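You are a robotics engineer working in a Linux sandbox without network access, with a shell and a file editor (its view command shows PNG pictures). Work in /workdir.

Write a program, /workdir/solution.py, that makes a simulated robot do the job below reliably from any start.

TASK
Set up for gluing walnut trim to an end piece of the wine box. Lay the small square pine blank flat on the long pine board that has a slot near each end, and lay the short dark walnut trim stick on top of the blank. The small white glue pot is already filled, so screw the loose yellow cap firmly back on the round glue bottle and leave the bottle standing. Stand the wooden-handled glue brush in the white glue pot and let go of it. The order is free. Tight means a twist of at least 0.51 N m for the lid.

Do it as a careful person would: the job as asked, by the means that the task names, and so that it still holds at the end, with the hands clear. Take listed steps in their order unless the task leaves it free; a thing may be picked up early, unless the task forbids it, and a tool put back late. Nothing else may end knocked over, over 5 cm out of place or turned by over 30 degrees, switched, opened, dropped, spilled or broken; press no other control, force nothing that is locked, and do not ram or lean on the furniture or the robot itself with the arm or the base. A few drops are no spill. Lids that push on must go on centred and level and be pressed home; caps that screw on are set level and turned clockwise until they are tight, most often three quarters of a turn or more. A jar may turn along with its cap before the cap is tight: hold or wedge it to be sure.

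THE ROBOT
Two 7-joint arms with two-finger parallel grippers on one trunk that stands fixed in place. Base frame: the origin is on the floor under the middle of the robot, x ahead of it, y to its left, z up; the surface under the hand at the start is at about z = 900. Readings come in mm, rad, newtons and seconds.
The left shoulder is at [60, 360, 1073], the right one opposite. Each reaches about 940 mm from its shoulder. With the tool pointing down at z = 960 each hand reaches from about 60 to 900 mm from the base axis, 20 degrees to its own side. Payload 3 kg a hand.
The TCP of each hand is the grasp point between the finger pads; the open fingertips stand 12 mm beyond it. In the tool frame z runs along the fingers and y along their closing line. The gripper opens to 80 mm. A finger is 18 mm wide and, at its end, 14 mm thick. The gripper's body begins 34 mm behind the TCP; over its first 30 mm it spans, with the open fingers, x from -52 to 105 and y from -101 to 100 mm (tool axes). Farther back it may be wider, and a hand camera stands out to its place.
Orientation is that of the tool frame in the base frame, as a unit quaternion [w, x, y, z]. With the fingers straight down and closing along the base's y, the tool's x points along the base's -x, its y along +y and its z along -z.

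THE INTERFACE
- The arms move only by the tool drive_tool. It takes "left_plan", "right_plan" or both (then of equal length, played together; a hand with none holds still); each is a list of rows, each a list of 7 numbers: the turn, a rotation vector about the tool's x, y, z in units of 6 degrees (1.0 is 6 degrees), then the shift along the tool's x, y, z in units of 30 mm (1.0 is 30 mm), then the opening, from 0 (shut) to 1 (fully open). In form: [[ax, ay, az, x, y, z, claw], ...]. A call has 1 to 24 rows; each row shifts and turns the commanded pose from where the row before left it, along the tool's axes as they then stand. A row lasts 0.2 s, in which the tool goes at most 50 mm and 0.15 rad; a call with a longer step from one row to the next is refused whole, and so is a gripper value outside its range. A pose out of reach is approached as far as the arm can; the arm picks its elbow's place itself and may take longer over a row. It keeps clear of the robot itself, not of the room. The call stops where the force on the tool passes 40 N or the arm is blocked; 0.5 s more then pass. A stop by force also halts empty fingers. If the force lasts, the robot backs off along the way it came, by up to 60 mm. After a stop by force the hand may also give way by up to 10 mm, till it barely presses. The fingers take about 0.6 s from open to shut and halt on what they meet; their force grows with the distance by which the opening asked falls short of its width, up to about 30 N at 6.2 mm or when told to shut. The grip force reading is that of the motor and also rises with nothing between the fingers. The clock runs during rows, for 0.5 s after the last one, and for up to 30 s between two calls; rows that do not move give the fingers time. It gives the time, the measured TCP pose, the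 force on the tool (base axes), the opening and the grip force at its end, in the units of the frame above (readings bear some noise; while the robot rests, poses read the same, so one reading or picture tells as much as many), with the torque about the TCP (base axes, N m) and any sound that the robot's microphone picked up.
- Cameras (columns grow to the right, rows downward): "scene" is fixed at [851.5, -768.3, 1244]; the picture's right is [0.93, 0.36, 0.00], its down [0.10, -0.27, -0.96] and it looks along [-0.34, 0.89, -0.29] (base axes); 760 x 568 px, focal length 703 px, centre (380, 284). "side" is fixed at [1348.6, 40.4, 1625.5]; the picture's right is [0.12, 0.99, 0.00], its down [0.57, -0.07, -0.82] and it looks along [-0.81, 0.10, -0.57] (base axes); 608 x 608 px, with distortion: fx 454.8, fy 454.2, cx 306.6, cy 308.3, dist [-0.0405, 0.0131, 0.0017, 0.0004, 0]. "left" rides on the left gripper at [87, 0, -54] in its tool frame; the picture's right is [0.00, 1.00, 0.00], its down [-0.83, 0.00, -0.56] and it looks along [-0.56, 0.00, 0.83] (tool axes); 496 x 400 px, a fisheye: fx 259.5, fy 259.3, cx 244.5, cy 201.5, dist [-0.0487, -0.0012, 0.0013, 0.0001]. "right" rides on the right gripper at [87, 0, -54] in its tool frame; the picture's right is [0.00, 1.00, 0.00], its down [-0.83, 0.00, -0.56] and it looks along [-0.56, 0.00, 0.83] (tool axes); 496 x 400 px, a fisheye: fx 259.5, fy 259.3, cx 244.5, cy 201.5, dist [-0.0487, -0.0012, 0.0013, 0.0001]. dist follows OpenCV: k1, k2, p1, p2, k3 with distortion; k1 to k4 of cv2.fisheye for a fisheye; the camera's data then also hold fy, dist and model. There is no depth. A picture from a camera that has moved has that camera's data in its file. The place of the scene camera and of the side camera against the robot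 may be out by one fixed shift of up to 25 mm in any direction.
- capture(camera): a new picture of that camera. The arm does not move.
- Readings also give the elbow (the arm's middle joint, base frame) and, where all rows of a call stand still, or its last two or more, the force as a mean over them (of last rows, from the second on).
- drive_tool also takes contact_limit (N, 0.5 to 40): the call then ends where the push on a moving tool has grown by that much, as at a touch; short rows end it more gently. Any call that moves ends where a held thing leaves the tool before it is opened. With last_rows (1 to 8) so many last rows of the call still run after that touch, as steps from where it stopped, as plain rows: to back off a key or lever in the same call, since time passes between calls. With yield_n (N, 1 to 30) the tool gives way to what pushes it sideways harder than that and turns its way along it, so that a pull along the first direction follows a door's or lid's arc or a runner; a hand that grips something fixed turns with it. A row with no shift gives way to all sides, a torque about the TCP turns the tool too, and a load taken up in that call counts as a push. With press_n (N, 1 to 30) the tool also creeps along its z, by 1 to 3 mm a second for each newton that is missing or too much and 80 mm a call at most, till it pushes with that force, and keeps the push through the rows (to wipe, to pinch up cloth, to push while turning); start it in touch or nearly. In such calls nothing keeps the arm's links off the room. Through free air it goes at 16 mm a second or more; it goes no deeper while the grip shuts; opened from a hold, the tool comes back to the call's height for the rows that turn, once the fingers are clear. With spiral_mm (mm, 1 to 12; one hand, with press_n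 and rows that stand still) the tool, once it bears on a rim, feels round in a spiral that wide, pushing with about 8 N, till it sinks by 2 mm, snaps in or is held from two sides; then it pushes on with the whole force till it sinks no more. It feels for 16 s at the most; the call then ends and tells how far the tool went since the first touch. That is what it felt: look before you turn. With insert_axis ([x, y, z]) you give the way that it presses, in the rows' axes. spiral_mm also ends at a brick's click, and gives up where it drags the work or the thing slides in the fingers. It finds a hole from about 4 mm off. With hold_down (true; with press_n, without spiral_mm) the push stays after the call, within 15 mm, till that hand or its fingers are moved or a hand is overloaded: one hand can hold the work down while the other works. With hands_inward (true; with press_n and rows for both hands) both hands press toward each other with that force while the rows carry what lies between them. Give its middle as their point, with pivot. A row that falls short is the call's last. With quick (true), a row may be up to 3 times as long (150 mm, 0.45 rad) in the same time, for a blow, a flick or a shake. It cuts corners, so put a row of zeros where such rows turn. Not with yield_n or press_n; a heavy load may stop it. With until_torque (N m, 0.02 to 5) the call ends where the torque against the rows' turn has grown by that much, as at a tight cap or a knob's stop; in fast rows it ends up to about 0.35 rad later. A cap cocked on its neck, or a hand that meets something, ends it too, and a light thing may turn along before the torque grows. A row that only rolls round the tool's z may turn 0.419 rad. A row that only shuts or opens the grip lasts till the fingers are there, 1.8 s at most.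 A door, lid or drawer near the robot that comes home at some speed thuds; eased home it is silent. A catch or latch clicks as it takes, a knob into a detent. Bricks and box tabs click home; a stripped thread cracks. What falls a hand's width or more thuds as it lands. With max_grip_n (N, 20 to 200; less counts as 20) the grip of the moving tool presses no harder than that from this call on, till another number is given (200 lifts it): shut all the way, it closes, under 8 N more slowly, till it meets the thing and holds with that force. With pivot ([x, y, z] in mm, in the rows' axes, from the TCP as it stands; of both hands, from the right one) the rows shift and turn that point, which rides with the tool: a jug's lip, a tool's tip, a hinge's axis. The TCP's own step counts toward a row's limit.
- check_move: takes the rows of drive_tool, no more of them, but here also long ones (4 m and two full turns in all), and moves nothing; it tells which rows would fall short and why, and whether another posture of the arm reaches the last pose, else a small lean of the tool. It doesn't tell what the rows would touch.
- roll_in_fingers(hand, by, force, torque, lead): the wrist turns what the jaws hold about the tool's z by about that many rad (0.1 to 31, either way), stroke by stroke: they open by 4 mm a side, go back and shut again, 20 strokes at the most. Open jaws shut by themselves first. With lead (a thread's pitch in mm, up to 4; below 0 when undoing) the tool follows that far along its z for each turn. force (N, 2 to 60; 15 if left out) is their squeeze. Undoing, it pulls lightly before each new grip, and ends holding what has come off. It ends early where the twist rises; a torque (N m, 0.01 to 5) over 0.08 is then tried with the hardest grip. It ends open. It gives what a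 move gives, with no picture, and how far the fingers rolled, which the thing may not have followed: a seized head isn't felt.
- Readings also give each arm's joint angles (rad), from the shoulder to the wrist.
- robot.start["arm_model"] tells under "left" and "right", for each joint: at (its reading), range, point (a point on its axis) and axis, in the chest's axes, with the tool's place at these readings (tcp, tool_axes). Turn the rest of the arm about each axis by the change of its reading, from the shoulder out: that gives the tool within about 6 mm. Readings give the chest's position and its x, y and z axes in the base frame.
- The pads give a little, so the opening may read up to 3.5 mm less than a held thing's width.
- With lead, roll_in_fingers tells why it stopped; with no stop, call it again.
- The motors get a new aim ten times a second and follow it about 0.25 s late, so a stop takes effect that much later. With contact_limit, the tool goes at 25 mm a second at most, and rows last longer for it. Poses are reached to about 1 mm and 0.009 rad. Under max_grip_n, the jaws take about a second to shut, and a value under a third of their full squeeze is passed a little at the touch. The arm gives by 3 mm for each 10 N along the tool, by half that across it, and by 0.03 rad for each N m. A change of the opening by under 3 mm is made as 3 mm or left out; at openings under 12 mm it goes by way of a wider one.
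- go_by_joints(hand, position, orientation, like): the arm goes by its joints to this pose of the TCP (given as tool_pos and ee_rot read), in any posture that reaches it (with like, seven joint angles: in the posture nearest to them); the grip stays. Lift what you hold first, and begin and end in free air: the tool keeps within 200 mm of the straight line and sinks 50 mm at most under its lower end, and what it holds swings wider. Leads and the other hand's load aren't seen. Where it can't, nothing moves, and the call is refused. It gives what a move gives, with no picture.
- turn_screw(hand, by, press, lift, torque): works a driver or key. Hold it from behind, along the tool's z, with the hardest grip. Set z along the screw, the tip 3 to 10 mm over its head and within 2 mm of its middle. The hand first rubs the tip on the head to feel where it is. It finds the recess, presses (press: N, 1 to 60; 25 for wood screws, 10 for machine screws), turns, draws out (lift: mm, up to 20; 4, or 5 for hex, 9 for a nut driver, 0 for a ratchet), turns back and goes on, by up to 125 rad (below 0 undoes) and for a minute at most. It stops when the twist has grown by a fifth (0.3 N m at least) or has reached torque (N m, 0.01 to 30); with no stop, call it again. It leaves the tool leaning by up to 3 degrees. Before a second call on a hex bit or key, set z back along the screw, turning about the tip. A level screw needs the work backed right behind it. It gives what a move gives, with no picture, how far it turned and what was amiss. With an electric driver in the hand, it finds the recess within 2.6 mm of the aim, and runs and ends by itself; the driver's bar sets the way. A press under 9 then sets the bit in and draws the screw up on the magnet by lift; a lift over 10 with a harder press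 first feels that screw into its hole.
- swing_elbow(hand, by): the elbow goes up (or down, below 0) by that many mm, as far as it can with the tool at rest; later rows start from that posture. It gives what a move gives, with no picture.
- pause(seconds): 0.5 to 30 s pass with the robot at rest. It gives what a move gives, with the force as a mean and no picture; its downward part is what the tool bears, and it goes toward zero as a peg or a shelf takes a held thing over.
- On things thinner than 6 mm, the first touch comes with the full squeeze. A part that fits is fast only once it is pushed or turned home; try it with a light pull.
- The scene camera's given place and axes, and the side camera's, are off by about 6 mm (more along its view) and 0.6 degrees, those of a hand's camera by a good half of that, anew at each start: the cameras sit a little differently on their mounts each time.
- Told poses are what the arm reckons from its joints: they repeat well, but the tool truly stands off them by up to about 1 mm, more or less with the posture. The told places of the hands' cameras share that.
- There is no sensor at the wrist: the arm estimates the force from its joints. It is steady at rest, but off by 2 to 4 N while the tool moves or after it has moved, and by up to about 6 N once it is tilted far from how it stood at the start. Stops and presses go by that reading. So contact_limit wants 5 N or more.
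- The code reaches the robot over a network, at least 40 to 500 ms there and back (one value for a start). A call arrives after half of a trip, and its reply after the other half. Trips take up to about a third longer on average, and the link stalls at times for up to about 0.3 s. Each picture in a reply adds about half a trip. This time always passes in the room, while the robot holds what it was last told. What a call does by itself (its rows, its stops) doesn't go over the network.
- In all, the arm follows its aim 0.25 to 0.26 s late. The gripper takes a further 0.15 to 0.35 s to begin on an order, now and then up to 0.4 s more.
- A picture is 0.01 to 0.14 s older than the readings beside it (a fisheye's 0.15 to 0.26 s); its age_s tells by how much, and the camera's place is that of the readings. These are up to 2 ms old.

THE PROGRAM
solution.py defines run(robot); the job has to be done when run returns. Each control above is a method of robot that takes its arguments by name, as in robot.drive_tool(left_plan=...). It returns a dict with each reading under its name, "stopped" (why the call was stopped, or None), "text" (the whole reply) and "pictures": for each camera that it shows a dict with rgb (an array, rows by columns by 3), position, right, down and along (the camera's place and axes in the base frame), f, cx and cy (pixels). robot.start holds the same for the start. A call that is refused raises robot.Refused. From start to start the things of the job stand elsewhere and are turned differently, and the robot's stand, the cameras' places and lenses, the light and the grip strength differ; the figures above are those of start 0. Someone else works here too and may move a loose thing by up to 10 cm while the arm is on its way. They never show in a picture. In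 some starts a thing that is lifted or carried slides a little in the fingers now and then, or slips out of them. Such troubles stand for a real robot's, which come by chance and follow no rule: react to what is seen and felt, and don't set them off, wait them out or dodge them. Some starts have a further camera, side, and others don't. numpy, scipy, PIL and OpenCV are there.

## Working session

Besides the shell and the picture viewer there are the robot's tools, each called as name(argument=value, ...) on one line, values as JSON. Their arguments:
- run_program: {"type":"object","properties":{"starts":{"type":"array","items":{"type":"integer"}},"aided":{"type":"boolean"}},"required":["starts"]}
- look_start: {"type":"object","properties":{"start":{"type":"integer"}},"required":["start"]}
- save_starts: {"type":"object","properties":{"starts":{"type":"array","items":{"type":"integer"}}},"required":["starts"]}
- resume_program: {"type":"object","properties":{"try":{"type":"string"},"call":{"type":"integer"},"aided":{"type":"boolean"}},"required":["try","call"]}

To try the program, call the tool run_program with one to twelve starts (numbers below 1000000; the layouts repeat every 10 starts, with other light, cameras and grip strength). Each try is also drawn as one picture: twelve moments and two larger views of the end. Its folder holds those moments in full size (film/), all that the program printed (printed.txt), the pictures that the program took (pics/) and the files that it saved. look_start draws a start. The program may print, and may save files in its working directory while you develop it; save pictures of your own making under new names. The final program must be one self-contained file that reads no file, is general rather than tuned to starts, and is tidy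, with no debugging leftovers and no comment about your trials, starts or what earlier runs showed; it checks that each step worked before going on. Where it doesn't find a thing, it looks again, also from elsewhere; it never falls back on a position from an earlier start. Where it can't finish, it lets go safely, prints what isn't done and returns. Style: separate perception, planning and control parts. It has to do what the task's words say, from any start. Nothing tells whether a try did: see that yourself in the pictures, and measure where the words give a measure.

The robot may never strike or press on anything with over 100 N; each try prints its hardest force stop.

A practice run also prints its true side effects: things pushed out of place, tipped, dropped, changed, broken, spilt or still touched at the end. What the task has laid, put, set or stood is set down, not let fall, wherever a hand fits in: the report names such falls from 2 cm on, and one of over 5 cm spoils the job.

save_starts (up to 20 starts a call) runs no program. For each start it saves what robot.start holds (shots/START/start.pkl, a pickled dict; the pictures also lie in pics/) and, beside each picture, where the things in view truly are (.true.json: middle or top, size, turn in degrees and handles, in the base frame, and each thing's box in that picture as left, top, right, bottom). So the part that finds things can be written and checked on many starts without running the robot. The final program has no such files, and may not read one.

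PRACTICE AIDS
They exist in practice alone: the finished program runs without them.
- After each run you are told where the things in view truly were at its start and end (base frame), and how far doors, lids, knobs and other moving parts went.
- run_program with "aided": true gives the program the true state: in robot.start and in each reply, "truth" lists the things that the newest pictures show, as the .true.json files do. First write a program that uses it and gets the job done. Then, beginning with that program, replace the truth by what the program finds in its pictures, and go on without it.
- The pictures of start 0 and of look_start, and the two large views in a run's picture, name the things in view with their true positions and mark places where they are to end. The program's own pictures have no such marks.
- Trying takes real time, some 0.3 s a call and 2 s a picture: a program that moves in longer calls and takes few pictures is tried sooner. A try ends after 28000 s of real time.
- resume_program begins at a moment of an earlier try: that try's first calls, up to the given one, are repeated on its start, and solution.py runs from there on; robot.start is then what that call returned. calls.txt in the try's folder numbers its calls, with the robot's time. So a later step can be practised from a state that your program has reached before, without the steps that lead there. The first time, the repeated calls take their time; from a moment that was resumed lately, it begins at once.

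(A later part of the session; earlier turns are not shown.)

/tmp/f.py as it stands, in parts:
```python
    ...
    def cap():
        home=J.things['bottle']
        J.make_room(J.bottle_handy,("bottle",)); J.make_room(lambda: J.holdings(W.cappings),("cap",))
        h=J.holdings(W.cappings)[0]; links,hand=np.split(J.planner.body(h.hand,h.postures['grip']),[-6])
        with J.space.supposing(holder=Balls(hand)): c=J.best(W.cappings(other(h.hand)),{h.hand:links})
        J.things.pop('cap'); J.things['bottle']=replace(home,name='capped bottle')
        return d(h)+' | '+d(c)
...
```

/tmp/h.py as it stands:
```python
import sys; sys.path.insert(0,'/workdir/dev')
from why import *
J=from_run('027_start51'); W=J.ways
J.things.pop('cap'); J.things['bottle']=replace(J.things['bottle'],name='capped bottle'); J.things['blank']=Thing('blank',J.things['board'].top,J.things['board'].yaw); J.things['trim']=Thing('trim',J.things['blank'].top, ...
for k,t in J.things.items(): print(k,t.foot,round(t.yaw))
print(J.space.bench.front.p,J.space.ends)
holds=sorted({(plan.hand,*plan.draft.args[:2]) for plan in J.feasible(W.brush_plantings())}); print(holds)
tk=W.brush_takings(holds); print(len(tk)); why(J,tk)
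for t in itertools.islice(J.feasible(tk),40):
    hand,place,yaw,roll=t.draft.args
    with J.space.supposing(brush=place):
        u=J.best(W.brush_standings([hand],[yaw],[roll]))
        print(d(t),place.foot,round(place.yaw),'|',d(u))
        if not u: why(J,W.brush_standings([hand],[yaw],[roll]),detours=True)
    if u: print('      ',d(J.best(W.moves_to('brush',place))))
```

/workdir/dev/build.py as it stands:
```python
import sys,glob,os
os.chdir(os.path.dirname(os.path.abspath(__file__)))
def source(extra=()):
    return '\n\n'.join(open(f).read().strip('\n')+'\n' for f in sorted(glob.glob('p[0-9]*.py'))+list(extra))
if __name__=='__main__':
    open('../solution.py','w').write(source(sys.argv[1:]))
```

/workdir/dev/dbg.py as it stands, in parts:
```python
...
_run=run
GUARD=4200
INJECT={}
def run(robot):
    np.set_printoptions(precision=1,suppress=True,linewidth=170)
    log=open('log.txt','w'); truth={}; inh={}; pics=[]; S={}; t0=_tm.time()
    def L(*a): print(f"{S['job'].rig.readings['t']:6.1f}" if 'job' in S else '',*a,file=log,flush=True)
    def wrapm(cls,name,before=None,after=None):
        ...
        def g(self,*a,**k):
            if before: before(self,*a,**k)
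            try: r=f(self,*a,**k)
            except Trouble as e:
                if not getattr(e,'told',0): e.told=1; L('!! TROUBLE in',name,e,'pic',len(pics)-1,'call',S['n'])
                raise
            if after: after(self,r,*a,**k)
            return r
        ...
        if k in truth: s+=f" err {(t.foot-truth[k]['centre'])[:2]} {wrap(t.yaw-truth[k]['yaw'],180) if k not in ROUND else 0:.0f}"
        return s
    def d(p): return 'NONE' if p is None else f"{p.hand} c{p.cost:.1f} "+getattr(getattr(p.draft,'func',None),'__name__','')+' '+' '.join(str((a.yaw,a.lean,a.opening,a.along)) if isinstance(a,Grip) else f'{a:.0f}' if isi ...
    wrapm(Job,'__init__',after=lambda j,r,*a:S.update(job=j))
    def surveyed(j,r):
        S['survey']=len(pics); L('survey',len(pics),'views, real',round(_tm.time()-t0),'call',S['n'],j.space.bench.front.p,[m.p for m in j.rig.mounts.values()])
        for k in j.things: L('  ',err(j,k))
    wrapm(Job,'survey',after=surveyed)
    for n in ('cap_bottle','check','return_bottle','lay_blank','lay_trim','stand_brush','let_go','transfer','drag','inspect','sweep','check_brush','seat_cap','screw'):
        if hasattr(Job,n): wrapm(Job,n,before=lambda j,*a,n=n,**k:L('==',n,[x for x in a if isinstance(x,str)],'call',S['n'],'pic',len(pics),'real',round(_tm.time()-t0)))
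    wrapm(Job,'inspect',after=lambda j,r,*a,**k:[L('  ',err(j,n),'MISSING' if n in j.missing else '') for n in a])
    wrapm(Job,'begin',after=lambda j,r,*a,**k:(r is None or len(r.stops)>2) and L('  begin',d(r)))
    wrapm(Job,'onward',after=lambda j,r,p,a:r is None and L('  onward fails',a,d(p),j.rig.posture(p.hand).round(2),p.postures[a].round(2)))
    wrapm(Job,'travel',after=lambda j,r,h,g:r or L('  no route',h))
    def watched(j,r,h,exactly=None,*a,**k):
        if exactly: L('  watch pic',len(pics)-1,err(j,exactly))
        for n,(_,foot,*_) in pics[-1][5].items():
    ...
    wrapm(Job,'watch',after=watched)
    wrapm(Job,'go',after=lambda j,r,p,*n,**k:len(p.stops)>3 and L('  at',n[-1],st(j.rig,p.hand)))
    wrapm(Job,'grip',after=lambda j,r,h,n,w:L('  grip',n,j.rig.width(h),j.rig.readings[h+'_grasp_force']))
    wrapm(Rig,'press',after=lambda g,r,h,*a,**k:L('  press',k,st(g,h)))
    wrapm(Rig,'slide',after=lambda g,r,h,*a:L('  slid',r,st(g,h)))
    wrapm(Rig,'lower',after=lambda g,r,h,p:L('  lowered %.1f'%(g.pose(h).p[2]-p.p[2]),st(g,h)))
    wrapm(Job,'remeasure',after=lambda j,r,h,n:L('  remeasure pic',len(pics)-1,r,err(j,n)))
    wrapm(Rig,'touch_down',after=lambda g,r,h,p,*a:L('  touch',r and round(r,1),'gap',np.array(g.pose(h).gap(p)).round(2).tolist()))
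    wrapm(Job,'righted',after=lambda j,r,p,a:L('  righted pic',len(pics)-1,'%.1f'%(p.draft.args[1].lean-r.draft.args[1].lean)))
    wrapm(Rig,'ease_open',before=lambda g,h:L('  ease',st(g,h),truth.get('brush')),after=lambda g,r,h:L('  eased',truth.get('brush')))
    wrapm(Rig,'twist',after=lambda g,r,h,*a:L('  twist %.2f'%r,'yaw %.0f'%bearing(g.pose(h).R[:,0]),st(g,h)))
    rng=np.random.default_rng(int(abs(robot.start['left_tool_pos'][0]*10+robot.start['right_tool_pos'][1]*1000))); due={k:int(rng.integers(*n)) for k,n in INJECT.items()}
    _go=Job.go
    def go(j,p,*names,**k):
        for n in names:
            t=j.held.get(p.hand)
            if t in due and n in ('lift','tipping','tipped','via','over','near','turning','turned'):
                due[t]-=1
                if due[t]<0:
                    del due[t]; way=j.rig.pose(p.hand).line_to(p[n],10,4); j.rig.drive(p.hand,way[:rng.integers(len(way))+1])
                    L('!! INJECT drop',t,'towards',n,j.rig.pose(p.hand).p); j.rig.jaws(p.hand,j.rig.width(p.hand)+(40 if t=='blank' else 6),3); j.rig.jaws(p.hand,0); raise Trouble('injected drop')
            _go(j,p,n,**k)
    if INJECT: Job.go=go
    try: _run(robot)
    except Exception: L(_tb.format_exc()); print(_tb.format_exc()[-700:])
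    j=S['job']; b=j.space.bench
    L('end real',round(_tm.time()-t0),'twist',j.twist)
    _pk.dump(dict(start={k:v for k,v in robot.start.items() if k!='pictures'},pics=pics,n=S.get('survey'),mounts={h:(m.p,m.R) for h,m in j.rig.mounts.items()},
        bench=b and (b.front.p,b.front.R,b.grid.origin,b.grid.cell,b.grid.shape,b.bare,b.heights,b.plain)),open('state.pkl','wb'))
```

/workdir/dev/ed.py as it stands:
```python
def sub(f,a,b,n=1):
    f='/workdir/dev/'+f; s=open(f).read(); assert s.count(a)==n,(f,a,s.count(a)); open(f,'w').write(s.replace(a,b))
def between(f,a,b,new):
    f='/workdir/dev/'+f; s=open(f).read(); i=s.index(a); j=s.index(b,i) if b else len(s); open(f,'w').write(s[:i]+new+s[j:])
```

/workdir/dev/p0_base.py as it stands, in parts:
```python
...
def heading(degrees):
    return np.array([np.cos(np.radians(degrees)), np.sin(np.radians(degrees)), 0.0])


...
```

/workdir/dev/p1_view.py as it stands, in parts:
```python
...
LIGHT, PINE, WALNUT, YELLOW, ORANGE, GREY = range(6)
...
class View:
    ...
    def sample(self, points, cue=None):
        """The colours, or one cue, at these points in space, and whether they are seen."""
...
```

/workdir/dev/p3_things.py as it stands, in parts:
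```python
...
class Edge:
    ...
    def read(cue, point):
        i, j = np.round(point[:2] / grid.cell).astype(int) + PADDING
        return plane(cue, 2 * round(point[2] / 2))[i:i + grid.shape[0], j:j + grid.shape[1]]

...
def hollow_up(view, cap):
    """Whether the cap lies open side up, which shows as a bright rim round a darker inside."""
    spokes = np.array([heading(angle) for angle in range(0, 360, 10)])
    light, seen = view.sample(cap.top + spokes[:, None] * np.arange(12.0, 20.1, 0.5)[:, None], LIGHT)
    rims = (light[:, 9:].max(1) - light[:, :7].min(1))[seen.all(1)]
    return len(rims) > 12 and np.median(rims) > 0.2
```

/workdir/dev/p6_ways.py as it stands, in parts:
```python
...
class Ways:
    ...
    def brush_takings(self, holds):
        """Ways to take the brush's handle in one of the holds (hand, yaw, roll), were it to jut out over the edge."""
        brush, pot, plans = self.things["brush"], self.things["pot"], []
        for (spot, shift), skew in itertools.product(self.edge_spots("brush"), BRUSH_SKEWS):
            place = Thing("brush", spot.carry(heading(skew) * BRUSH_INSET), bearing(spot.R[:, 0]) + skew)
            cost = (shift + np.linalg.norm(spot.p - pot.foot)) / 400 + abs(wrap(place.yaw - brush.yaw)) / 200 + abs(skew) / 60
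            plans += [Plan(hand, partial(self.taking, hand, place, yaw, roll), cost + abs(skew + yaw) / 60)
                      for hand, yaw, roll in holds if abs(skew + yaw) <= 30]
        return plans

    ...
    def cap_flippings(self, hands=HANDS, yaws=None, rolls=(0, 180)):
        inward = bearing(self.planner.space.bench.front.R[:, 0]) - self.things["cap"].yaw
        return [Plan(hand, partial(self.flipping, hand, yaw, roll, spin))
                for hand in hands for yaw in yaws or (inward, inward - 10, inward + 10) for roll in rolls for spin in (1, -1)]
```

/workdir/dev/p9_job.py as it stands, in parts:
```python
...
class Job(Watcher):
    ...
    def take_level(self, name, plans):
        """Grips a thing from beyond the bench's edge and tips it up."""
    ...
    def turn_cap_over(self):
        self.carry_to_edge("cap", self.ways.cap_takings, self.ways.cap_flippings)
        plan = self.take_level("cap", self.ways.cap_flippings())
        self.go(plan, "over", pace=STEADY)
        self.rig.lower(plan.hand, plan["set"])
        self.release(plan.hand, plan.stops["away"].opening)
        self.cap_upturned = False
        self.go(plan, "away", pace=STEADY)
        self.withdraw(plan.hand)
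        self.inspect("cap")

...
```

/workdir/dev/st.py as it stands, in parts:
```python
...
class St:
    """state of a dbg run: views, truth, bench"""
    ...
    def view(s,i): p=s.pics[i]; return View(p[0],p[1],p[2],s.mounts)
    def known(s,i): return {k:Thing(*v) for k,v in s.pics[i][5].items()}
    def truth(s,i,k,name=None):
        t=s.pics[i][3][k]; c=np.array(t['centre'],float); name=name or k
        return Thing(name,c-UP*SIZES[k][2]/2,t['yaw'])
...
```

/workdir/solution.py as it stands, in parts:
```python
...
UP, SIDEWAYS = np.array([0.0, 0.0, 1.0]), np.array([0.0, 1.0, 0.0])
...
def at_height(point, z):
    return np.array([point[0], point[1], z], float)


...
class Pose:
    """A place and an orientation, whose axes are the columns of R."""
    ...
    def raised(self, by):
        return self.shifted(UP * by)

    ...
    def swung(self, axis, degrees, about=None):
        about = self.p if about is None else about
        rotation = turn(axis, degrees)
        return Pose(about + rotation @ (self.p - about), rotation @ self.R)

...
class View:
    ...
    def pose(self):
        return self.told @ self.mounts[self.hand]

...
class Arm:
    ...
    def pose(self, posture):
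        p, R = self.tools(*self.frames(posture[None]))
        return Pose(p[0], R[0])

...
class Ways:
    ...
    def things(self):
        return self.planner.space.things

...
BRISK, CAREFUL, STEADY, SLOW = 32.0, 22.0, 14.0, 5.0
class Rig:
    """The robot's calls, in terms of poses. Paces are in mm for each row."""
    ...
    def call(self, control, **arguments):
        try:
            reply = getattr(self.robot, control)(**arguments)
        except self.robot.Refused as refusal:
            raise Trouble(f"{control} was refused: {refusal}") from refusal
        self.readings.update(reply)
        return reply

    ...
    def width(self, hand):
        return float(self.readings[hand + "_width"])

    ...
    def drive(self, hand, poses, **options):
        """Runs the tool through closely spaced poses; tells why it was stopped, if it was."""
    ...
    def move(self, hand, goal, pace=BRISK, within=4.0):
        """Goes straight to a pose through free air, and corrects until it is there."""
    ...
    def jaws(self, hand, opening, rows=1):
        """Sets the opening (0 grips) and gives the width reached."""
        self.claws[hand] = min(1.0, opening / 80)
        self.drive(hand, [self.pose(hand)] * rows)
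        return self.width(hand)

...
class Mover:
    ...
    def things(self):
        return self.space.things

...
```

```bash
cd /workdir/dev; sed -i 's/if abs(skew + yaw) <= 30\]/if abs(skew + yaw) <= 70]/' p6_ways.py; OMP_NUM_THREADS=1 timeout 500 python3 /tmp/h.py | cut -c1-200 | tail -n +9 | head -70
```

```text
1152
    {'nodraft': 172, 'l entry arm self': 111, 'r entry arm self': 105, 'l no IK first': 33, 'r no IK first': 32, 'r hover arm self': 9, 'l hover IK q4': 8, 'l hover arm self': 8, 'l OK': 5, 'r OK': 5,
right c4.0  45 -90 [250.9 171.5 900. ] 0 | right c5.7 45 -90 -30 190 0
       right c0.5  (0, 0, 36.0, 0) 
left c4.8  45 -90 [250.9 171.5 900. ] 0 | left c5.7 45 -90 -60 50 -180
       right c0.5  (0, 0, 36.0, 0) 
right c4.6  45 -90 [250.9 131.5 900. ] 0 | NONE
    {'r far over': 42, 'r via hits Lbottle': 18, 'r via hits Lclutter': 10, 'r over hits clutter': 8, 'r far via': 6, 'r OK': 4} OK 0 4
left c4.9  45 -90 [250.9 131.5 900. ] 0 | left c4.4 45 -90 -60 50 -180
       right c0.5  (0, 0, 36.0, 0) 
right c4.2  25 -90 [248.1 224.2 900. ] 25 | NONE
    {'r far over': 30, 'r far via': 23, 'r via hits Lbottle': 10, 'r over hits clutter': 9, 'r over hits Lclutter': 9, 'r via hits Lclutter': 5, 'r tipping arm self': 2} OK 0 0
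left c4.5  25 -90 [248.1 224.2 900. ] 25 | left c7.3 25 -90 -65 190 0
       right c4.1  (0, 0, 36.0, 25) 
right c4.7  25 -90 [248.1 184.2 900. ] 25 | NONE
    {'r far over': 33, 'r far via': 17, 'r over hits Lclutter': 12, 'r via hits Lbottle': 10, 'r via hits Lclutter': 8, 'r over hits clutter': 6, 'r tipped IK q7': 2} OK 0 0
left c4.7  25 -90 [248.1 184.2 900. ] 25 | left c6.2 25 -90 -65 190 0
       right c2.1  (0, 0, 36.0, 25) 
left c4.7  25 -90 [248.1 144.2 900. ] 25 | left c4.7 25 -90 -65 50 -180
       right c0.5  (0, 0, 36.0, 0) 
right c5.7  45 -90 [250.8  91.5 900. ] 0 | NONE
    {'r far over': 42, 'r via hits Lbottle': 15, 'r via hits Lclutter': 10, 'r over hits clutter': 9, 'r tipping IK q5': 6, 'r far via': 6} OK 0 0
right c5.7  -45 90 [ 250.8 -108.5  900. ] 0 | right c5.1 -45 90 120
       left c2.9  (180, 30, 36.0, 0) 
left c5.7  45 -90 [250.8  91.5 900. ] 0 | left c4.1 45 -90 -60 14 -130
       right c0.5  (0, 0, 36.0, 0) 
left c5.8  45 -90 [250.9 211.5 900. ] 0 | NONE
    {'l far over': 56, 'l over hits clutter': 9, 'l via hits Lclutter': 8, 'l via hits Lbottle': 8, 'l over hits Lclutter': 6, 'l tipped arm self': 1} OK 0 0
left c5.1  -45 90 [ 250.8 -148.5  900. ] 0 | left c3.0 -45 90 120
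       left c4.1  (180, 30, 36.0, 0) 
right c5.7  -45 90 [ 250.8 -148.5  900. ] 0 | right c5.0 -45 90 120
       left c4.1  (180, 30, 36.0, 0) 
right c6.0  -25 90 [242.1 232.7 900. ] 45 | NONE
    {'r far via': 31, 'r far over': 31, 'r over hits clutter': 12, 'r via hits Lbottle': 8, 'r over hits Lclutter': 3, 'r via hits Lclutter': 2, 'r tipping arm self': 1} OK 0 0
left c4.9  -45 90 [ 250.7 -188.5  900. ] 0 | left c4.1 -45 90 120
       NONE
right c5.4  -45 90 [ 250.7 -188.5  900. ] 0 | right c3.7 -45 90 120
       NONE
right c6.2  45 -90 [250.9 211.5 900. ] 0 | NONE
    {'r far over': 38, 'r via hits Lbottle': 10, 'r far via': 10, 'r over hits clutter': 9, 'r over hits Lclutter': 9, 'r via hits Lclutter': 9, 'r tipping arm self': 2, 'r via hits clutter': 1} OK 0 
right c6.3  25 -90 [248.1 144.2 900. ] 25 | NONE
    {'r far over': 35, 'r far via': 14, 'r over hits Lclutter': 12, 'r over hits clutter': 9, 'r via hits Lclutter': 9, 'r via hits Lbottle': 5, 'r tipped IK q6': 4} OK 0 0
left c5.7  -25 90 [ 247.9 -201.2  900. ] -25 | left c6.5 -25 90 125 110 0
       NONE
right c5.8  -25 90 [ 247.9 -161.2  900. ] -25 | right c3.9 -25 90 125
       left c3.6  (180, 30, 36.0, 0) 
right c5.8  -25 90 [ 247.9 -201.2  900. ] -25 | right c4.1 -25 90 125
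       NONE
left c6.1  -25 90 [ 247.9 -161.2  900. ] -25 | NONE
    {'l far over': 36, 'l far via': 13, 'l away hits clutter': 9, 'l over hits clutter': 8, 'l over hits Lclutter': 7, 'l set hits clutter': 5, 'l via hits Lbottle': 5, 'l tipped IK q7': 3, 'l tipped 
left c6.7  -25 90 [ 247.9 -241.2  900. ] -25 | NONE
    {'l far over': 32, 'l far via': 21, 'l away hits clutter': 11, 'l over hits clutter': 8, 'l set hits clutter': 6, 'l tipping arm self': 6, 'l over hits Lclutter': 4} OK 0 0
right c7.0  -25 90 [ 247.9 -241.2  900. ] -25 | NONE
    {'r far over': 56, 'r over hits clutter': 16, 'r set hits clutter': 6, 'r tipping IK q4': 6, 'r over hits Lclutter': 4} OK 0 0
right c7.4  -25 90 [ 248.  -121.2  900. ] -25 | right c4.5 -25 90 125
       left c2.9  (180, 30, 36.0, 0) 
left c7.5  25 90 [248.   78.8 900. ] -25 | NONE
    {'l far over': 45, 'l via hits Lbottle': 18, 'l over hits clutter': 9, 'l via hits Lclutter': 5, 'l set hits clutter': 5, 'l tipping IK q4': 3, 'l far via': 3} OK 0 0
left c7.5  25 -90 [248.   78.8 900. ] -25 | NONE
    {'l far over': 45, 'l via hits Lbottle': 18, 'l over hits clutter': 7, 'l via hits Lclutter': 5, 'l away hits clutter': 4, 'l set hits clutter': 3, 'l tipping IK q4': 3, 'l far via': 3} OK 0 0
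left c8.0  -45 90 [ 250.8 -108.5  900. ] 0 | NONE
    {'l far over': 43, 'l over hits clutter': 23, 'l via hits Lbottle': 10, 'l tipping arm self': 5, 'l far via': 5, 'l over hits Lclutter': 2} OK 0 0
```

```bash
cd /workdir/dev; cat > /tmp/hu.py <<'E'
import sys; sys.path.insert(0,'/workdir/dev')
from st import *
def score(view,cap):
    spokes=np.array([heading(a) for a in range(0,360,10)])
    light,seen=view.sample(cap.top+spokes[:,None]*np.arange(12.0,20.1,0.5)[:,None],LIGHT)
    rims=(light[:,9:].max(1)-light[:,:7].min(1))[seen.all(1)]
    return len(rims),np.median(rims) if len(rims) else np.nan
for r in sys.argv[1:]:
    s=St(r); o={0:[],180:[]}
    for i in range(s.n,len(s.pics)):
        t=s.pics[i][3].get('cap'); K=s.known(i)
        if t is None or t['centre'][2]>915 or 'cap' not in K: continue
        d=np.linalg.norm(np.array(s.pics[i][1]['position'])-t['centre'])
        if d<135 and t['tilt'] in o and np.linalg.norm((K['cap'].foot-t['centre'])[:2])<6:
            n,m=score(s.view(i),K['cap']); o[t['tilt']].append(f'{m:.2f}/{n}')
    print(r,o,flush=True); del s
E
export OMP_NUM_THREADS=1; python3 /tmp/hu.py 043_start8{1,2,3,4,5,6,7,8,9} 027_start5{0,1,3,4,5,6,7,8,9} 027_start62 024_start4{0,1,2,3,4,5,6,7,8,9} 2>&1 | cut -c1-200 & (FLIP=1 timeout 500 python3 /tmp/f.py 027_start5{0,1,3,4,5,6,7,8,9} 027_start62 > /tmp/o1 2>&1); wait; cat /tmp/o1
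```

```text
043_start81 {0: ['0.01/36'], 180: ['0.98/36', '0.83/36', '1.09/36', '0.97/36', '0.84/36', '1.00/36', '1.04/36', '0.98/36', '1.09/36', '0.76/36', '0.87/36', '0.87/36', '0.85/36', '0.86/36']}
043_start82 {0: ['0.05/36'], 180: ['0.85/36', '0.88/36', '0.85/36', '0.92/36', '0.85/36', '0.68/36', '0.65/36']}
043_start83 {0: ['0.01/36'], 180: ['0.79/36', '0.79/36', '0.76/36', '0.80/36', '0.70/36', '0.75/36', '0.74/36', '0.75/36', '0.79/36', '0.81/36', '0.94/36', '0.72/36', '0.74/36', '0.74/36', '0.81/36', 
043_start84 {0: ['0.07/36', '0.06/36', '0.02/36'], 180: []}
043_start85 {0: ['0.01/36', '0.00/36'], 180: []}
043_start86 {0: ['0.00/36'], 180: ['0.57/36', '0.59/36', '0.57/36', '0.63/36', '0.55/36', '0.57/36', '0.60/36', '0.59/36', '0.55/36', '0.60/36', '0.59/36', '0.58/36', '0.59/36', '0.55/36']}
043_start87 {0: ['0.00/36'], 180: ['0.71/36', '0.70/36', '0.62/36', '0.64/36', '0.64/36', '0.69/36', '0.70/36', '0.71/36', '0.65/36', '0.70/36', '0.68/36', '0.67/36', '0.75/36', '0.67/36']}
043_start88 {0: ['0.02/36', '0.00/36'], 180: []}
043_start89 {0: ['0.01/36', '0.01/36'], 180: []}
027_start50 {0: ['0.06/36'], 180: []}
027_start51 {0: ['0.03/36'], 180: []}
027_start53 {0: ['0.03/36'], 180: []}
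027_start54 {0: ['0.06/36', '0.03/36'], 180: []}
027_start55 {0: ['0.02/36'], 180: []}
027_start56 {0: ['-0.01/36', '0.01/36'], 180: []}
027_start57 {0: ['0.01/36'], 180: []}
027_start58 {0: ['0.00/36'], 180: []}
027_start59 {0: ['0.01/36'], 180: []}
027_start62 {0: ['0.06/36'], 180: []}
024_start40 {0: ['0.09/36'], 180: []}
Traceback (most recent call last):
  File "/tmp/hu.py", line 9, in <module>
    s=St(r); o={0:[],180:[]}
  File "/workdir/dev/st.py", line 6, in __init__
    S=s.S=pickle.load(open(f'/workdir/runs/{run}/state.pkl','rb'))
                      ~~~~^^^^^^^^^^^^^^^^^^^^^^^^^^^^^^^^^^^^^^^
FileNotFoundError: [Errno 2] No such file or directory: '/workdir/runs/024_start41/state.pkl'
== 027_start50
   moved cap [485.  637.4 900. ] left c0.7  (300, 0, 60, 0)  50 0
  flip left c0.8 -10 0 1 45s
== 027_start51
   moved cap [234.8 -20.9 900. ] left c1.7  (30, -18, 60, 0) 
  flip left c2.9 10 0 1 21s
== 027_start53
   moved cap [536.  619.4 900. ] left c0.6  (330, 0, 60, 0)  50 0
  flip left c0.5 -10 0 1 16s
== 027_start54
   moved cap [434.2  67.2 900. ] left c0.7  (300, 0, 60, 0) 
  flip right c2.2 10 0 -1 19s
== 027_start55
   moved cap [484.1 122.5 900. ] left c3.0  (240, -30, 60, 0) 
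  flip right c1.8 -30 0 -1 35s
== 027_start56
   moved cap [484.6 702.4 900. ] left c4.0  (180, -30, 60, 0)  50 0
  flip left c0.4 -50 0 1 37s
== 027_start57
   moved cap [485.4 606.7 900. ] left c0.6  (0, 0, 60, 0) 
  flip left c1.1 -10 0 1 24s
== 027_start58
   moved cap [433.5  -9.7 900. ] left c0.5  (330, 0, 60, 0) 
  flip right c1.5 10 0 -1 15s
== 027_start59
   moved cap [485.7 119.3 900. ] left c2.3  (240, -18, 60, 0)  14 -130
  flip right c1.2 -30 0 -1 28s
== 027_start62
   moved cap [-87.6 773.1 900. ] left c2.6  (210, 0, 60, 0)  50 0
  flip left c0.4 -5 0 1 25s
```

```bash
cd /workdir/dev; python3 - <<'E'
from ed import *
sub('p3_things.py','np.median(rims) > 0.2','np.median(rims) > 0.3')
sub('p9_job.py','''        plan = self.take_level("cap", self.ways.cap_flippings())
''','''        self.cap_upturned = False
        plan = self.take_level("cap", self.ways.cap_flippings())
''')
sub('p9_job.py','''        self.cap_upturned = False
        self.go(plan, "away", pace=STEADY)
''','''        self.go(plan, "away", pace=STEADY)
''')
s=open('dbg.py').read()
s=''.join(l for l in s.splitlines(True) if "'righted'" not in l)
s=s.replace("'seat_cap','screw')","'seat_cap','screw','turn_cap_over','take_level')")
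s=s.replace("INJECT={}\n","INJECT={}\nCYCLES=0\nFLIP=0\n")
s=s.replace("    try: _run(robot)\n","""    if FLIP: wrapm(Job,'survey',after=lambda j,r:setattr(j,'cap_upturned',rng.random()<FLIP))
    _td,_eo=Rig.touch_down,Rig.ease_open
    def td(g,h,p,*a): S['set']=p; return _td(g,h,p,*a)
    def eo(g,h):
        _eo(g,h); j=S['job']
        for n in range(CYCLES):
            g.jaws(h,g.width(h)+7); g.jaws(h,44); g.call('pause',seconds=1); g.drive(h,[g.pose(h)])
            L('  CYCLE',S.get('v'),'->',truth['brush']['tilt'],truth['brush']['centre'])
            if abs(truth['brush']['tilt']-90)>4: return
            g.jaws(h,0); P=S['set']; tip=at_height(j.things['pot'].foot,904); y=P.R[:,1]
            if n==0: S['base']=g.pose(h)
            a,b,gap=(rng.uniform(-1.2,1.2),rng.uniform(-3,3),rng.choice([0.3,1.8,1.8,3])) if n<CYCLES-1 else (0,0,1.8); S['v']='thin %.1f wide %.1f gap %.1f'%(a,b,gap)
            Q=S['base'].swung(np.cross(y,UP),a,tip).swung(y,b,tip)
            f=_td(g,h,Q,np.arange(4.5,-8,-1.0))
            g.move(h,Q.raised((f or 0)+gap),SLOW,0.6); _eo(g,h)
            if n<CYCLES-1: S['base']=Pose(at_height(S['base'].p,g.pose(h).p[2]-1),S['base'].R)
    if CYCLES: Rig.touch_down,Rig.ease_open=td,eo
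    try: _run(robot)
""")
open('dbg.py','w').write(s)
E
python3 build.py dbg.py; echo "CYCLES=8; FLIP=0.5; GUARD=3300" >> ../solution.py; cd ..; python3 -c "import solution"
```

```text
(no output)
```

run_program(starts=[90,91,92,93,94,95,96,97,98,99], aided=true)

```text
start 90: the program ran to its end; ended at 1270 s after 777 calls; force stops 0; side effects: none; picture: runs/044_start90/film.png
truly, at the start (base frame, mm): square pine blank middle [559.0, -42.0, 909.0], turned -20.0 degrees; pine board face top [781.0, -35.0, 918.0], turned 57.0 degrees; short walnut trim middle [670.0, -288.0, 905.0], turned 34.0 degrees; round glue bottle middle [518.0, 108.0, 984.0], turned -6.0 degrees; glue brush middle [499.0, 424.0, 905.0], turned 88.0 degrees; glue pot top [748.0, 516.0, 904.0], turned 82.0 degrees; lid middle [650.0, 238.0, 910.0], turned -90.0 degrees
truly, at the end (base frame, mm): square pine blank middle [784.0, -36.0, 927.0], turned -32.0 degrees; pine board face top [781.0, -35.0, 918.0], turned 57.0 degrees; short walnut trim middle [782.0, -39.0, 941.0], turned 58.0 degrees; round glue bottle middle [519.0, 108.0, 984.0], turned -5.0 degrees; glue brush middle [747.0, 514.0, 985.0], turned 30.0 degrees; glue pot top [748.0, 516.0, 904.0], turned 82.0 degrees; black stand middle [3120.0, -1841.0, 457.0], turned -90.0 degrees; glue pot middle [748.0, 516.0, 920.0], turned 82.0 degrees; sanding disc middle [953.0, 540.0, 1025.0], turned to 0.0 degrees (shut 0.0, open 360.0); sanding block middle [810.0, 403.0, 915.0], turned 0.0 degrees; sander switch middle [1025.0, 457.0, 988.0], turned to -22.0 degrees (shut -22.0, open 22.0); tape measure middle [980.0, 270.0, 933.0], turned -20.0 degrees
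truly, parts that move: sanding disc turns from 0 (shut) to 360 (open) degrees: 0 at the start, 0 to 0 on the way, 0 at the end; sander switch turns from -22 (shut) to 22 (open) degrees: -22 at the start, -22 to -22 on the way, -22 at the end; sliding box lid slides from 0 (shut) to 330 (open) mm: 0 at the start, 0 to 0 on the way, 0 at the end

start 91: the program ran to its end; ended at 1038 s after 607 calls; force stops 0; side effects: none; picture: runs/044_start91/film.png
truly, at the start (base frame, mm): square pine blank middle [281.0, -214.0, 909.0], turned -7.0 degrees; pine board face top [480.0, -312.0, 918.0], turned -90.0 degrees; short walnut trim middle [403.0, -412.0, 905.0], turned 87.0 degrees; round glue bottle middle [449.0, 71.0, 984.0], turned -163.0 degrees; glue brush middle [346.0, 291.0, 905.0], turned 89.0 degrees; glue pot top [778.0, 21.0, 904.0], turned -145.0 degrees; black stand middle [2870.0, -2191.0, 457.0], turned -90.0 degrees; sanding disc middle [703.0, 190.0, 1025.0], turned to 0.0 degrees (shut 0.0, open 360.0); sanding block middle [560.0, 143.0, 915.0], turned 0.0 degrees; slotted pine board middle [480.0, -312.0, 909.0], turned -90.0 degrees; sliding box lid middle [745.0, -363.0, 1000.0], slid to 0.0 (shut 0.0, open 330.0); sander switch middle [775.0, 107.0, 988.0], turned to -22.0 degrees (shut -22.0, open 22.0); lid middle [400.0, -22.0, 910.0], turned -90.0 degrees; pine wine box middle [745.0, -350.0, 956.0], turned -90.0 degrees; beech joining wafer middle [527.0, -536.0, 906.0], turned -87.0 degrees; beech joining wafer middle [555.0, -536.0, 906.0], turned -92.0 degrees
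truly, at the end (base frame, mm): square pine blank middle [482.0, -311.0, 927.0], turned 0.0 degrees; pine board face top [480.0, -312.0, 918.0], turned -90.0 degrees; short walnut trim middle [482.0, -311.0, 941.0], turned 89.0 degrees; round glue bottle middle [449.0, 78.0, 984.0], turned -164.0 degrees; glue brush middle [814.0, -3.0, 954.0], turned 146.0 degrees; glue pot top [778.0, 21.0, 904.0], turned -145.0 degrees; black stand middle [2870.0, -2191.0, 457.0], turned -90.0 degrees; tape measure middle [730.0, -80.0, 933.0], turned -20.0 degrees; wine bottle middle [900.0, -70.0, 1050.0], turned -80.0 degrees; sander switch middle [775.0, 107.0, 988.0], turned to -22.0 degrees (shut -22.0, open 22.0); glue pot middle [778.0, 21.0, 920.0], turned -145.0 degrees; sliding box lid middle [745.0, -363.0, 1000.0], slid to 0.0 (shut 0.0, open 330.0); pine wine box middle [745.0, -350.0, 956.0], turned -90.0 degrees; sanding disc middle [703.0, 190.0, 1025.0], turned to 0.0 degrees (shut 0.0, open 360.0); lid middle [449.0, 78.0, 1062.0], turned 58.0 degrees; sanding block middle [560.0, 143.0, 915.0], turned 0.0 degrees
truly, parts that move: sanding disc turns from 0 (shut) to 360 (open) degrees: 0 at the start, 0 to 0 on the way, 0 at the end; sliding box lid slides from 0 (shut) to 330 (open) mm: 0 at the start, 0 to 0 on the way, 0 at the end; sander switch turns from -22 (shut) to 22 (open) degrees: -22 at the start, -22 to -22 on the way, -22 at the end
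While standing the brush in the pot: there is no room to work.
File "solution.py", line 2015, in edge_place
    use = self.best(uses([hand], [yaw], [roll]))
  File "solution.py", line 1679, in best
    return next(self.feasible(plans, bodies), None)
  File "solution.py", line 1076, in feasible
    good += self.follow(hand, own, postures[hand], bodies[other(hand)], True) if own else []
            ~~~~~~~~~~~^^^^^^^^^^^^^^^^^^^^^^^^^^^^^^^^^^^^^^^^^^^^^^^^^^^^^^
  File "solution.py", line 2353, in g
    if before: before(self,*a,**k)
               ~~~~~~^^^^^^^^^^^^^
  File "solution.py", line 2381, in guard
    if _tm.time()-t0>GUARD: raise RuntimeError('time guard')
                            ^^^^^^^^^^^^^^^^^^^^^^^^^^^^^^^^
RuntimeError: time guard

start 92: the program ran to its end; ended at 1258 s after 827 calls; force stops 0; side effects: none; picture: runs/044_start92/film.png
truly, at the start (base frame, mm): square pine blank middle [314.0, 429.0, 909.0], turned 45.0 degrees; pine board face top [501.0, 622.0, 918.0], turned 155.0 degrees; short walnut trim middle [437.0, 334.0, 905.0], turned -59.0 degrees; round glue bottle middle [124.0, 584.0, 984.0], turned -134.0 degrees; glue brush middle [86.0, 817.0, 905.0], turned 113.0 degrees; glue pot top [362.0, 895.0, 904.0], turned 124.0 degrees; slotted pine board middle [501.0, 622.0, 909.0], turned 155.0 degrees; beech joining wafer middle [681.0, 418.0, 906.0], turned -42.0 degrees; beech joining wafer middle [701.0, 438.0, 906.0], turned -47.0 degrees; lid middle [228.0, 692.0, 910.0], turned -45.0 degrees; beech joining wafer middle [721.0, 457.0, 906.0], turned -41.0 degrees; shallow steel tray middle [723.0, 416.0, 907.0], turned -45.0 degrees; sliding box lid middle [713.0, 694.0, 1000.0], slid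 to 0.0 (shut 0.0, open 330.0); beech joining wafer middle [725.0, 374.0, 906.0], turned -49.0 degrees
truly, at the end (base frame, mm): square pine blank middle [504.0, 624.0, 927.0], turned 65.0 degrees; pine board face top [501.0, 622.0, 918.0], turned 155.0 degrees; short walnut trim middle [504.0, 622.0, 941.0], turned -115.0 degrees; round glue bottle middle [126.0, 585.0, 984.0], turned -134.0 degrees; glue brush middle [366.0, 893.0, 984.0], turned 93.0 degrees; glue pot top [362.0, 895.0, 904.0], turned 124.0 degrees; sander switch middle [401.0, 1048.0, 988.0], turned to -22.0 degrees (shut -22.0, open 22.0); tape measure middle [502.0, 884.0, 933.0], turned 25.0 degrees; sanding disc middle [292.0, 1056.0, 1025.0], turned to 0.0 degrees (shut 0.0, open 360.0); glue pot middle [362.0, 895.0, 920.0], turned 124.0 degrees; wine bottle middle [615.0, 1011.0, 1050.0], turned -35.0 degrees; sanding block middle [224.0, 921.0, 915.0], turned 45.0 degrees; slotted pine board middle [501.0, 622.0, 909.0], turned 155.0 degrees; sliding box lid middle [713.0, 694.0, 1000.0], slid to 0.0 (shut 0.0, open 330.0); pine wine box middle [704.0, 704.0, 956.0], turned -45.0 degrees; hand brush middle [622.0, 1188.0, 939.0], turned 45.0 degrees
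truly, parts that move: sliding box lid slides from 0 (shut) to 330 (open) mm: 0 at the start, 0 to 0 on the way, 0 at the end; sanding disc turns from 0 (shut) to 360 (open) degrees: 0 at the start, 0 to 0 on the way, 0 at the end; sander switch turns from -22 (shut) to 22 (open) degrees: -22 at the start, -22 to -22 on the way, -22 at the end

start 93: the program ran to its end; ended at 1237 s after 759 calls; force stops 0; side effects: none; picture: runs/044_start93/film.png
truly, at the start (base frame, mm): square pine blank middle [600.0, -40.0, 909.0], turned 2.0 degrees; pine board face top [791.0, 84.0, 918.0], turned -85.0 degrees; short walnut trim middle [604.0, -165.0, 905.0], turned 72.0 degrees; round glue bottle middle [566.0, 95.0, 984.0], turned -54.0 degrees; glue brush middle [707.0, 435.0, 905.0], turned -10.0 degrees; glue pot top [836.0, 331.0, 904.0], turned 149.0 degrees; lid middle [700.0, 300.0, 910.0], turned -90.0 degrees; slotted pine board middle [791.0, 84.0, 909.0], turned -85.0 degrees
truly, at the end (base frame, mm): square pine blank middle [793.0, 82.0, 927.0], turned -85.0 degrees; pine board face top [791.0, 84.0, 918.0], turned -85.0 degrees; short walnut trim middle [794.0, 82.0, 941.0], turned 5.0 degrees; round glue bottle middle [566.0, 96.0, 984.0], turned -53.0 degrees; glue brush middle [835.0, 329.0, 984.0], turned 41.0 degrees; glue pot top [837.0, 332.0, 904.0], turned 149.0 degrees; black stand middle [3170.0, -1791.0, 457.0], turned -90.0 degrees; glue pot middle [837.0, 332.0, 920.0], turned 149.0 degrees; sanding block middle [860.0, 465.0, 915.0], turned 0.0 degrees; tape measure middle [1030.0, 320.0, 933.0], turned -20.0 degrees; sanding disc middle [1003.0, 590.0, 1025.0], turned to 0.0 degrees (shut 0.0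, open 360.0); sander switch middle [1075.0, 507.0, 988.0], turned to -22.0 degrees (shut -22.0, open 22.0); slotted pine board middle [791.0, 84.0, 909.0], turned -85.0 degrees; lid middle [566.0, 96.0, 1062.0], turned 14.0 degrees; wine bottle middle [1200.0, 330.0, 1050.0], turned -80.0 degrees; sliding box lid middle [1045.0, 37.0, 1000.0], slid to 0.0 (shut 0.0, open 330.0)
truly, parts that move: sliding box lid slides from 0 (shut) to 330 (open) mm: 0 at the start, 0 to 0 on the way, 0 at the end; sanding disc turns from 0 (shut) to 360 (open) degrees: 0 at the start, 0 to 0 on the way, 0 at the end; sander switch turns from -22 (shut) to 22 (open) degrees: -22 at the start, -22 to -22 on the way, -22 at the end

start 94: the program ran to its end; ended at 2113 s after 1362 calls; force stops 0; side effects: glue bottle/cap on the floor; picture: runs/044_start94/film.png
truly, at the start (base frame, mm): square pine blank middle [498.0, -54.0, 909.0], turned -59.0 degrees; pine board face top [655.0, -40.0, 918.0], turned -88.0 degrees; short walnut trim middle [474.0, -242.0, 905.0], turned -148.0 degrees; round glue bottle middle [626.0, 336.0, 984.0], turned 39.0 degrees; glue brush middle [492.0, 334.0, 905.0], turned -107.0 degrees; glue pot top [753.0, 210.0, 904.0], turned -163.0 degrees; lid middle [600.0, 226.0, 910.0], turned -90.0 degrees; slotted pine board middle [655.0, -40.0, 909.0], turned -88.0 degrees; sanding block middle [760.0, 391.0, 915.0], turned 0.0 degrees; glue pot middle [753.0, 210.0, 920.0], turned -163.0 degrees; sanding disc middle [903.0, 540.0, 1025.0], turned to 0.0 degrees (shut 0.0, open 360.0); beech joining wafer middle [727.0, -288.0, 906.0], turned -87.0 degrees
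truly, at the end (base frame, mm): square pine blank middle [657.0, -41.0, 927.0], turned -87.0 degrees; pine board face top [655.0, -40.0, 918.0], turned -88.0 degrees; short walnut trim middle [656.0, -41.0, 941.0], turned -177.0 degrees; round glue bottle middle [627.0, 336.0, 984.0], turned 38.0 degrees; glue brush middle [756.0, 213.0, 984.0], turned -79.0 degrees; glue pot top [753.0, 209.0, 904.0], turned -163.0 degrees; black stand middle [3070.0, -1841.0, 457.0], turned -90.0 degrees
truly, parts that move: sanding disc turns from 0 (shut) to 360 (open) degrees: 0 at the start, 0 to 0 on the way, 0 at the end; sliding box lid slides from 0 (shut) to 330 (open) mm: 0 at the start, 0 to 0 on the way, 0 at the end; sander switch turns from -22 (shut) to 22 (open) degrees: -22 at the start, -22 to -22 on the way, -22 at the end
While screwing the cap tight: the right hand fell short by 63 mm and 2 degrees.
While screwing the cap tight: the cap lies upside down.
While screwing the cap tight: the cap is not where it was.
The cap is not to be seen.
Not done: screwing the cap tight.

start 95: the program ran to its end; ended at 1825 s after 1115 calls; force stops 0; side effects: none; picture: runs/044_start95/film.png
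truly, at the start (base frame, mm): square pine blank middle [568.0, -99.0, 909.0], turned 174.0 degrees; pine board face top [740.0, -134.0, 918.0], turned 110.0 degrees; short walnut trim middle [526.0, -318.0, 905.0], turned -70.0 degrees; round glue bottle middle [533.0, 49.0, 984.0], turned 11.0 degrees; glue brush middle [593.0, 303.0, 905.0], turned 6.0 degrees; glue pot top [760.0, 164.0, 904.0], turned 13.0 degrees; black stand middle [3120.0, -1841.0, 457.0], turned -90.0 degrees; lid middle [650.0, 123.0, 910.0], turned -90.0 degrees; glue pot middle [760.0, 164.0, 920.0], turned 13.0 degrees; sanding block middle [810.0, 288.0, 915.0], turned 0.0 degrees
truly, at the end (base frame, mm): square pine blank middle [743.0, -133.0, 927.0], turned -160.0 degrees; pine board face top [740.0, -134.0, 918.0], turned 110.0 degrees; short walnut trim middle [743.0, -133.0, 941.0], turned -70.0 degrees; round glue bottle middle [527.0, 58.0, 984.0], turned 10.0 degrees; glue brush middle [761.0, 165.0, 984.0], turned -162.0 degrees; glue pot top [760.0, 163.0, 904.0], turned 13.0 degrees; glue pot middle [760.0, 163.0, 920.0], turned 13.0 degrees; sanding block middle [810.0, 288.0, 915.0], turned 0.0 degrees; lid middle [527.0, 58.0, 1062.0], turned -65.0 degrees; tape measure middle [980.0, 270.0, 933.0], turned -20.0 degrees; sliding box lid middle [995.0, -13.0, 1000.0], slid to 0.0 (shut 0.0, open 330.0); pine wine box middle [995.0, 0.0, 956.0], turned -90.0 degrees; slotted pine board middle [740.0, -134.0, 909.0], turned 110.0 degrees; sander switch middle [1025.0, 457.0, 988.0], turned to -22.0 degrees (shut -22.0, open 22.0); wine bottle middle [1150.0, 280.0, 1050.0], turned -80.0 degrees; sanding disc middle [953.0, 540.0, 1025.0], turned to 0.0 degrees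 (shut 0.0, open 360.0)
truly, parts that move: sanding disc turns from 0 (shut) to 360 (open) degrees: 0 at the start, 0 to 0 on the way, 0 at the end; sander switch turns from -22 (shut) to 22 (open) degrees: -22 at the start, -22 to -22 on the way, -22 at the end; sliding box lid slides from 0 (shut) to 330 (open) mm: 0 at the start, 0 to 0 on the way, 0 at the end
While screwing the cap tight: the cap lies upside down.
While standing the brush in the pot: the fingers closed to 0 mm on the brush.

start 96: the simulator could not run this start; take another

start 97: the program ran to its end; ended at 2774 s after 1456 calls; force stops 0; side effects: glue bottle/cap on the floor; picture: runs/044_start97/film.png
truly, at the start (base frame, mm): square pine blank middle [544.0, -4.0, 909.0], turned -15.0 degrees; pine board face top [781.0, -9.0, 918.0], turned 113.0 degrees; short walnut trim middle [522.0, -118.0, 905.0], turned -167.0 degrees; round glue bottle middle [556.0, 124.0, 984.0], turned -17.0 degrees; glue brush middle [689.0, 435.0, 905.0], turned 122.0 degrees; glue pot top [733.0, 272.0, 904.0], turned -94.0 degrees; lid middle [650.0, 246.0, 910.0], turned -90.0 degrees; glue pot middle [733.0, 272.0, 920.0], turned -94.0 degrees
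truly, at the end (base frame, mm): square pine blank middle [786.0, -7.0, 927.0], turned 23.0 degrees; pine board face top [781.0, -9.0, 918.0], turned 113.0 degrees; short walnut trim middle [785.0, -8.0, 941.0], turned -157.0 degrees; round glue bottle middle [556.0, 122.0, 984.0], turned -17.0 degrees; glue brush middle [733.0, 213.0, 941.0], turned 89.0 degrees; glue pot top [733.0, 272.0, 904.0], turned -94.0 degrees; black stand middle [3120.0, -1791.0, 457.0], turned -90.0 degrees
truly, parts that move: sanding disc turns from 0 (shut) to 360 (open) degrees: 0 at the start, 0 to 0 on the way, 0 at the end; sander switch turns from -22 (shut) to 22 (open) degrees: -22 at the start, -22 to -22 on the way, -22 at the end; sliding box lid slides from 0 (shut) to 330 (open) mm: 0 at the start, 0 to 0 on the way, 0 at the end
While screwing the cap tight: the cap lies upside down.
While screwing the cap tight: the left hand was stopped: stopped in row 17 (left hand): the held thing left the tool; the commanded pose is now the measured one.
While standing the brush in the pot: the left hand was stopped: stopped in row 9 (left hand): the held thing left the tool; the commanded pose is now the measured one.
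The brush is not to be seen.
The cap is not to be seen.
Not done: screwing the cap tight.
Not done: standing the brush in the pot.

start 98: the program ran to its end; ended at 1952 s after 1011 calls; force stops 0; side effects: none; picture: runs/044_start98/film.png
truly, at the start (base frame, mm): square pine blank middle [472.0, -192.0, 909.0], turned 100.0 degrees; pine board face top [760.0, -157.0, 918.0], turned 100.0 degrees; short walnut trim middle [601.0, -282.0, 905.0], turned 120.0 degrees; round glue bottle middle [601.0, -62.0, 984.0], turned -69.0 degrees; glue brush middle [494.0, 113.0, 905.0], turned 13.0 degrees; glue pot top [570.0, 238.0, 904.0], turned 14.0 degrees; black stand middle [3070.0, -1891.0, 457.0], turned -90.0 degrees; slotted pine board middle [760.0, -157.0, 909.0], turned 100.0 degrees; beech joining wafer middle [761.0, -404.0, 906.0], turned -87.0 degrees; glue pot middle [570.0, 238.0, 920.0], turned 14.0 degrees; beech joining wafer middle [789.0, -404.0, 906.0], turned -92.0 degrees; lid middle [634.0, 110.0, 910.0], turned -90.0 degrees; beech joining wafer middle [761.0, -466.0, 906.0], turned -94.0 degrees; shallow steel tray middle [789.0, -435.0, 907.0], turned -90.0 degrees; beech joining wafer middle [817.0, -404.0, 906.0], turned -86.0 degrees; beech joining wafer middle [789.0, -466.0, 906.0], turned -85.0 degrees
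truly, at the end (base frame, mm): square pine blank middle [765.0, -157.0, 927.0], turned 99.0 degrees; pine board face top [760.0, -157.0, 918.0], turned 100.0 degrees; short walnut trim middle [766.0, -157.0, 941.0], turned 10.0 degrees; round glue bottle middle [602.0, -62.0, 984.0], turned -68.0 degrees; glue brush middle [568.0, 239.0, 984.0], turned -7.0 degrees; glue pot top [570.0, 238.0, 904.0], turned 14.0 degrees; black stand middle [3070.0, -1891.0, 457.0], turned -90.0 degrees; glue pot middle [570.0, 238.0, 920.0], turned 14.0 degrees; lid middle [602.0, -62.0, 1062.0], turned 12.0 degrees; sanding block middle [794.0, 275.0, 915.0], turned 0.0 degrees; tape measure middle [930.0, 220.0, 933.0], turned -20.0 degrees
truly, parts that move: sliding box lid slides from 0 (shut) to 330 (open) mm: 0 at the start, 0 to 0 on the way, 0 at the end; sanding disc turns from 0 (shut) to 360 (open) degrees: 0 at the start, 0 to 0 on the way, 0 at the end; sander switch turns from -22 (shut) to 22 (open) degrees: -22 at the start, -22 to -22 on the way, -22 at the end
While screwing the cap tight: the cap lies upside down.
While laying the blank on the board: the blank is not where it was.

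start 99: the program ran to its end; ended at 2093 s after 1282 calls; force stops 1, the hardest at 40 N; side effects: none; picture: runs/044_start99/film.png
truly, at the start (base frame, mm): square pine blank middle [562.0, -133.0, 909.0], turned -131.0 degrees; pine board face top [730.0, -171.0, 918.0], turned -90.0 degrees; short walnut trim middle [614.0, -311.0, 905.0], turned -35.0 degrees; round glue bottle middle [556.0, 52.0, 984.0], turned 144.0 degrees; glue brush middle [583.0, 371.0, 905.0], turned -30.0 degrees; glue pot top [841.0, -43.0, 904.0], turned 61.0 degrees; slotted pine board middle [730.0, -171.0, 909.0], turned -90.0 degrees; lid middle [650.0, 119.0, 910.0], turned -90.0 degrees; beech joining wafer middle [777.0, -395.0, 906.0], turned -87.0 degrees; beech joining wafer middle [805.0, -395.0, 906.0], turned -92.0 degrees; beech joining wafer middle [833.0, -395.0, 906.0], turned -86.0 degrees; shallow steel tray middle [805.0, -426.0, 907.0], turned -90.0 degrees; beech joining wafer middle [777.0, -457.0, 906.0], turned -94.0 degrees
truly, at the end (base frame, mm): square pine blank middle [733.0, -171.0, 927.0], turned -90.0 degrees; pine board face top [730.0, -171.0, 918.0], turned -90.0 degrees; short walnut trim middle [734.0, -170.0, 941.0], turned 0.0 degrees; round glue bottle middle [557.0, 51.0, 984.0], turned 144.0 degrees; glue brush middle [842.0, -43.0, 984.0], turned 130.0 degrees; glue pot top [841.0, -45.0, 904.0], turned 60.0 degrees; sliding box lid middle [995.0, -13.0, 1000.0], slid to 0.0 (shut 0.0, open 330.0); glue pot middle [841.0, -45.0, 920.0], turned 60.0 degrees; pine wine box middle [995.0, 0.0, 956.0], turned -90.0 degrees; slotted pine board middle [730.0, -171.0, 909.0], turned -90.0 degrees; lid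 middle [557.0, 51.0, 1062.0], turned 16.0 degrees; sanding block middle [810.0, 284.0, 915.0], turned 0.0 degrees; tape measure middle [980.0, 270.0, 933.0], turned -20.0 degrees; beech joining wafer middle [833.0, -395.0, 906.0], turned -86.0 degrees; beech joining wafer middle [805.0, -395.0, 906.0], turned -92.0 degrees; beech joining wafer middle [777.0, -395.0, 906.0], turned -87.0 degrees
truly, parts that move: sliding box lid slides from 0 (shut) to 330 (open) mm: 0 at the start, 0 to 0 on the way, 0 at the end; sanding disc turns from 0 (shut) to 360 (open) degrees: 0 at the start, 0 to 0 on the way, 0 at the end; sander switch turns from -22 (shut) to 22 (open) degrees: -22 at the start, -22 to -22 on the way, -22 at the end
While standing the brush in the pot: the right hand was stopped: stopped in row 9 (right hand): the held thing left the tool; the commanded pose is now the measured one.
```

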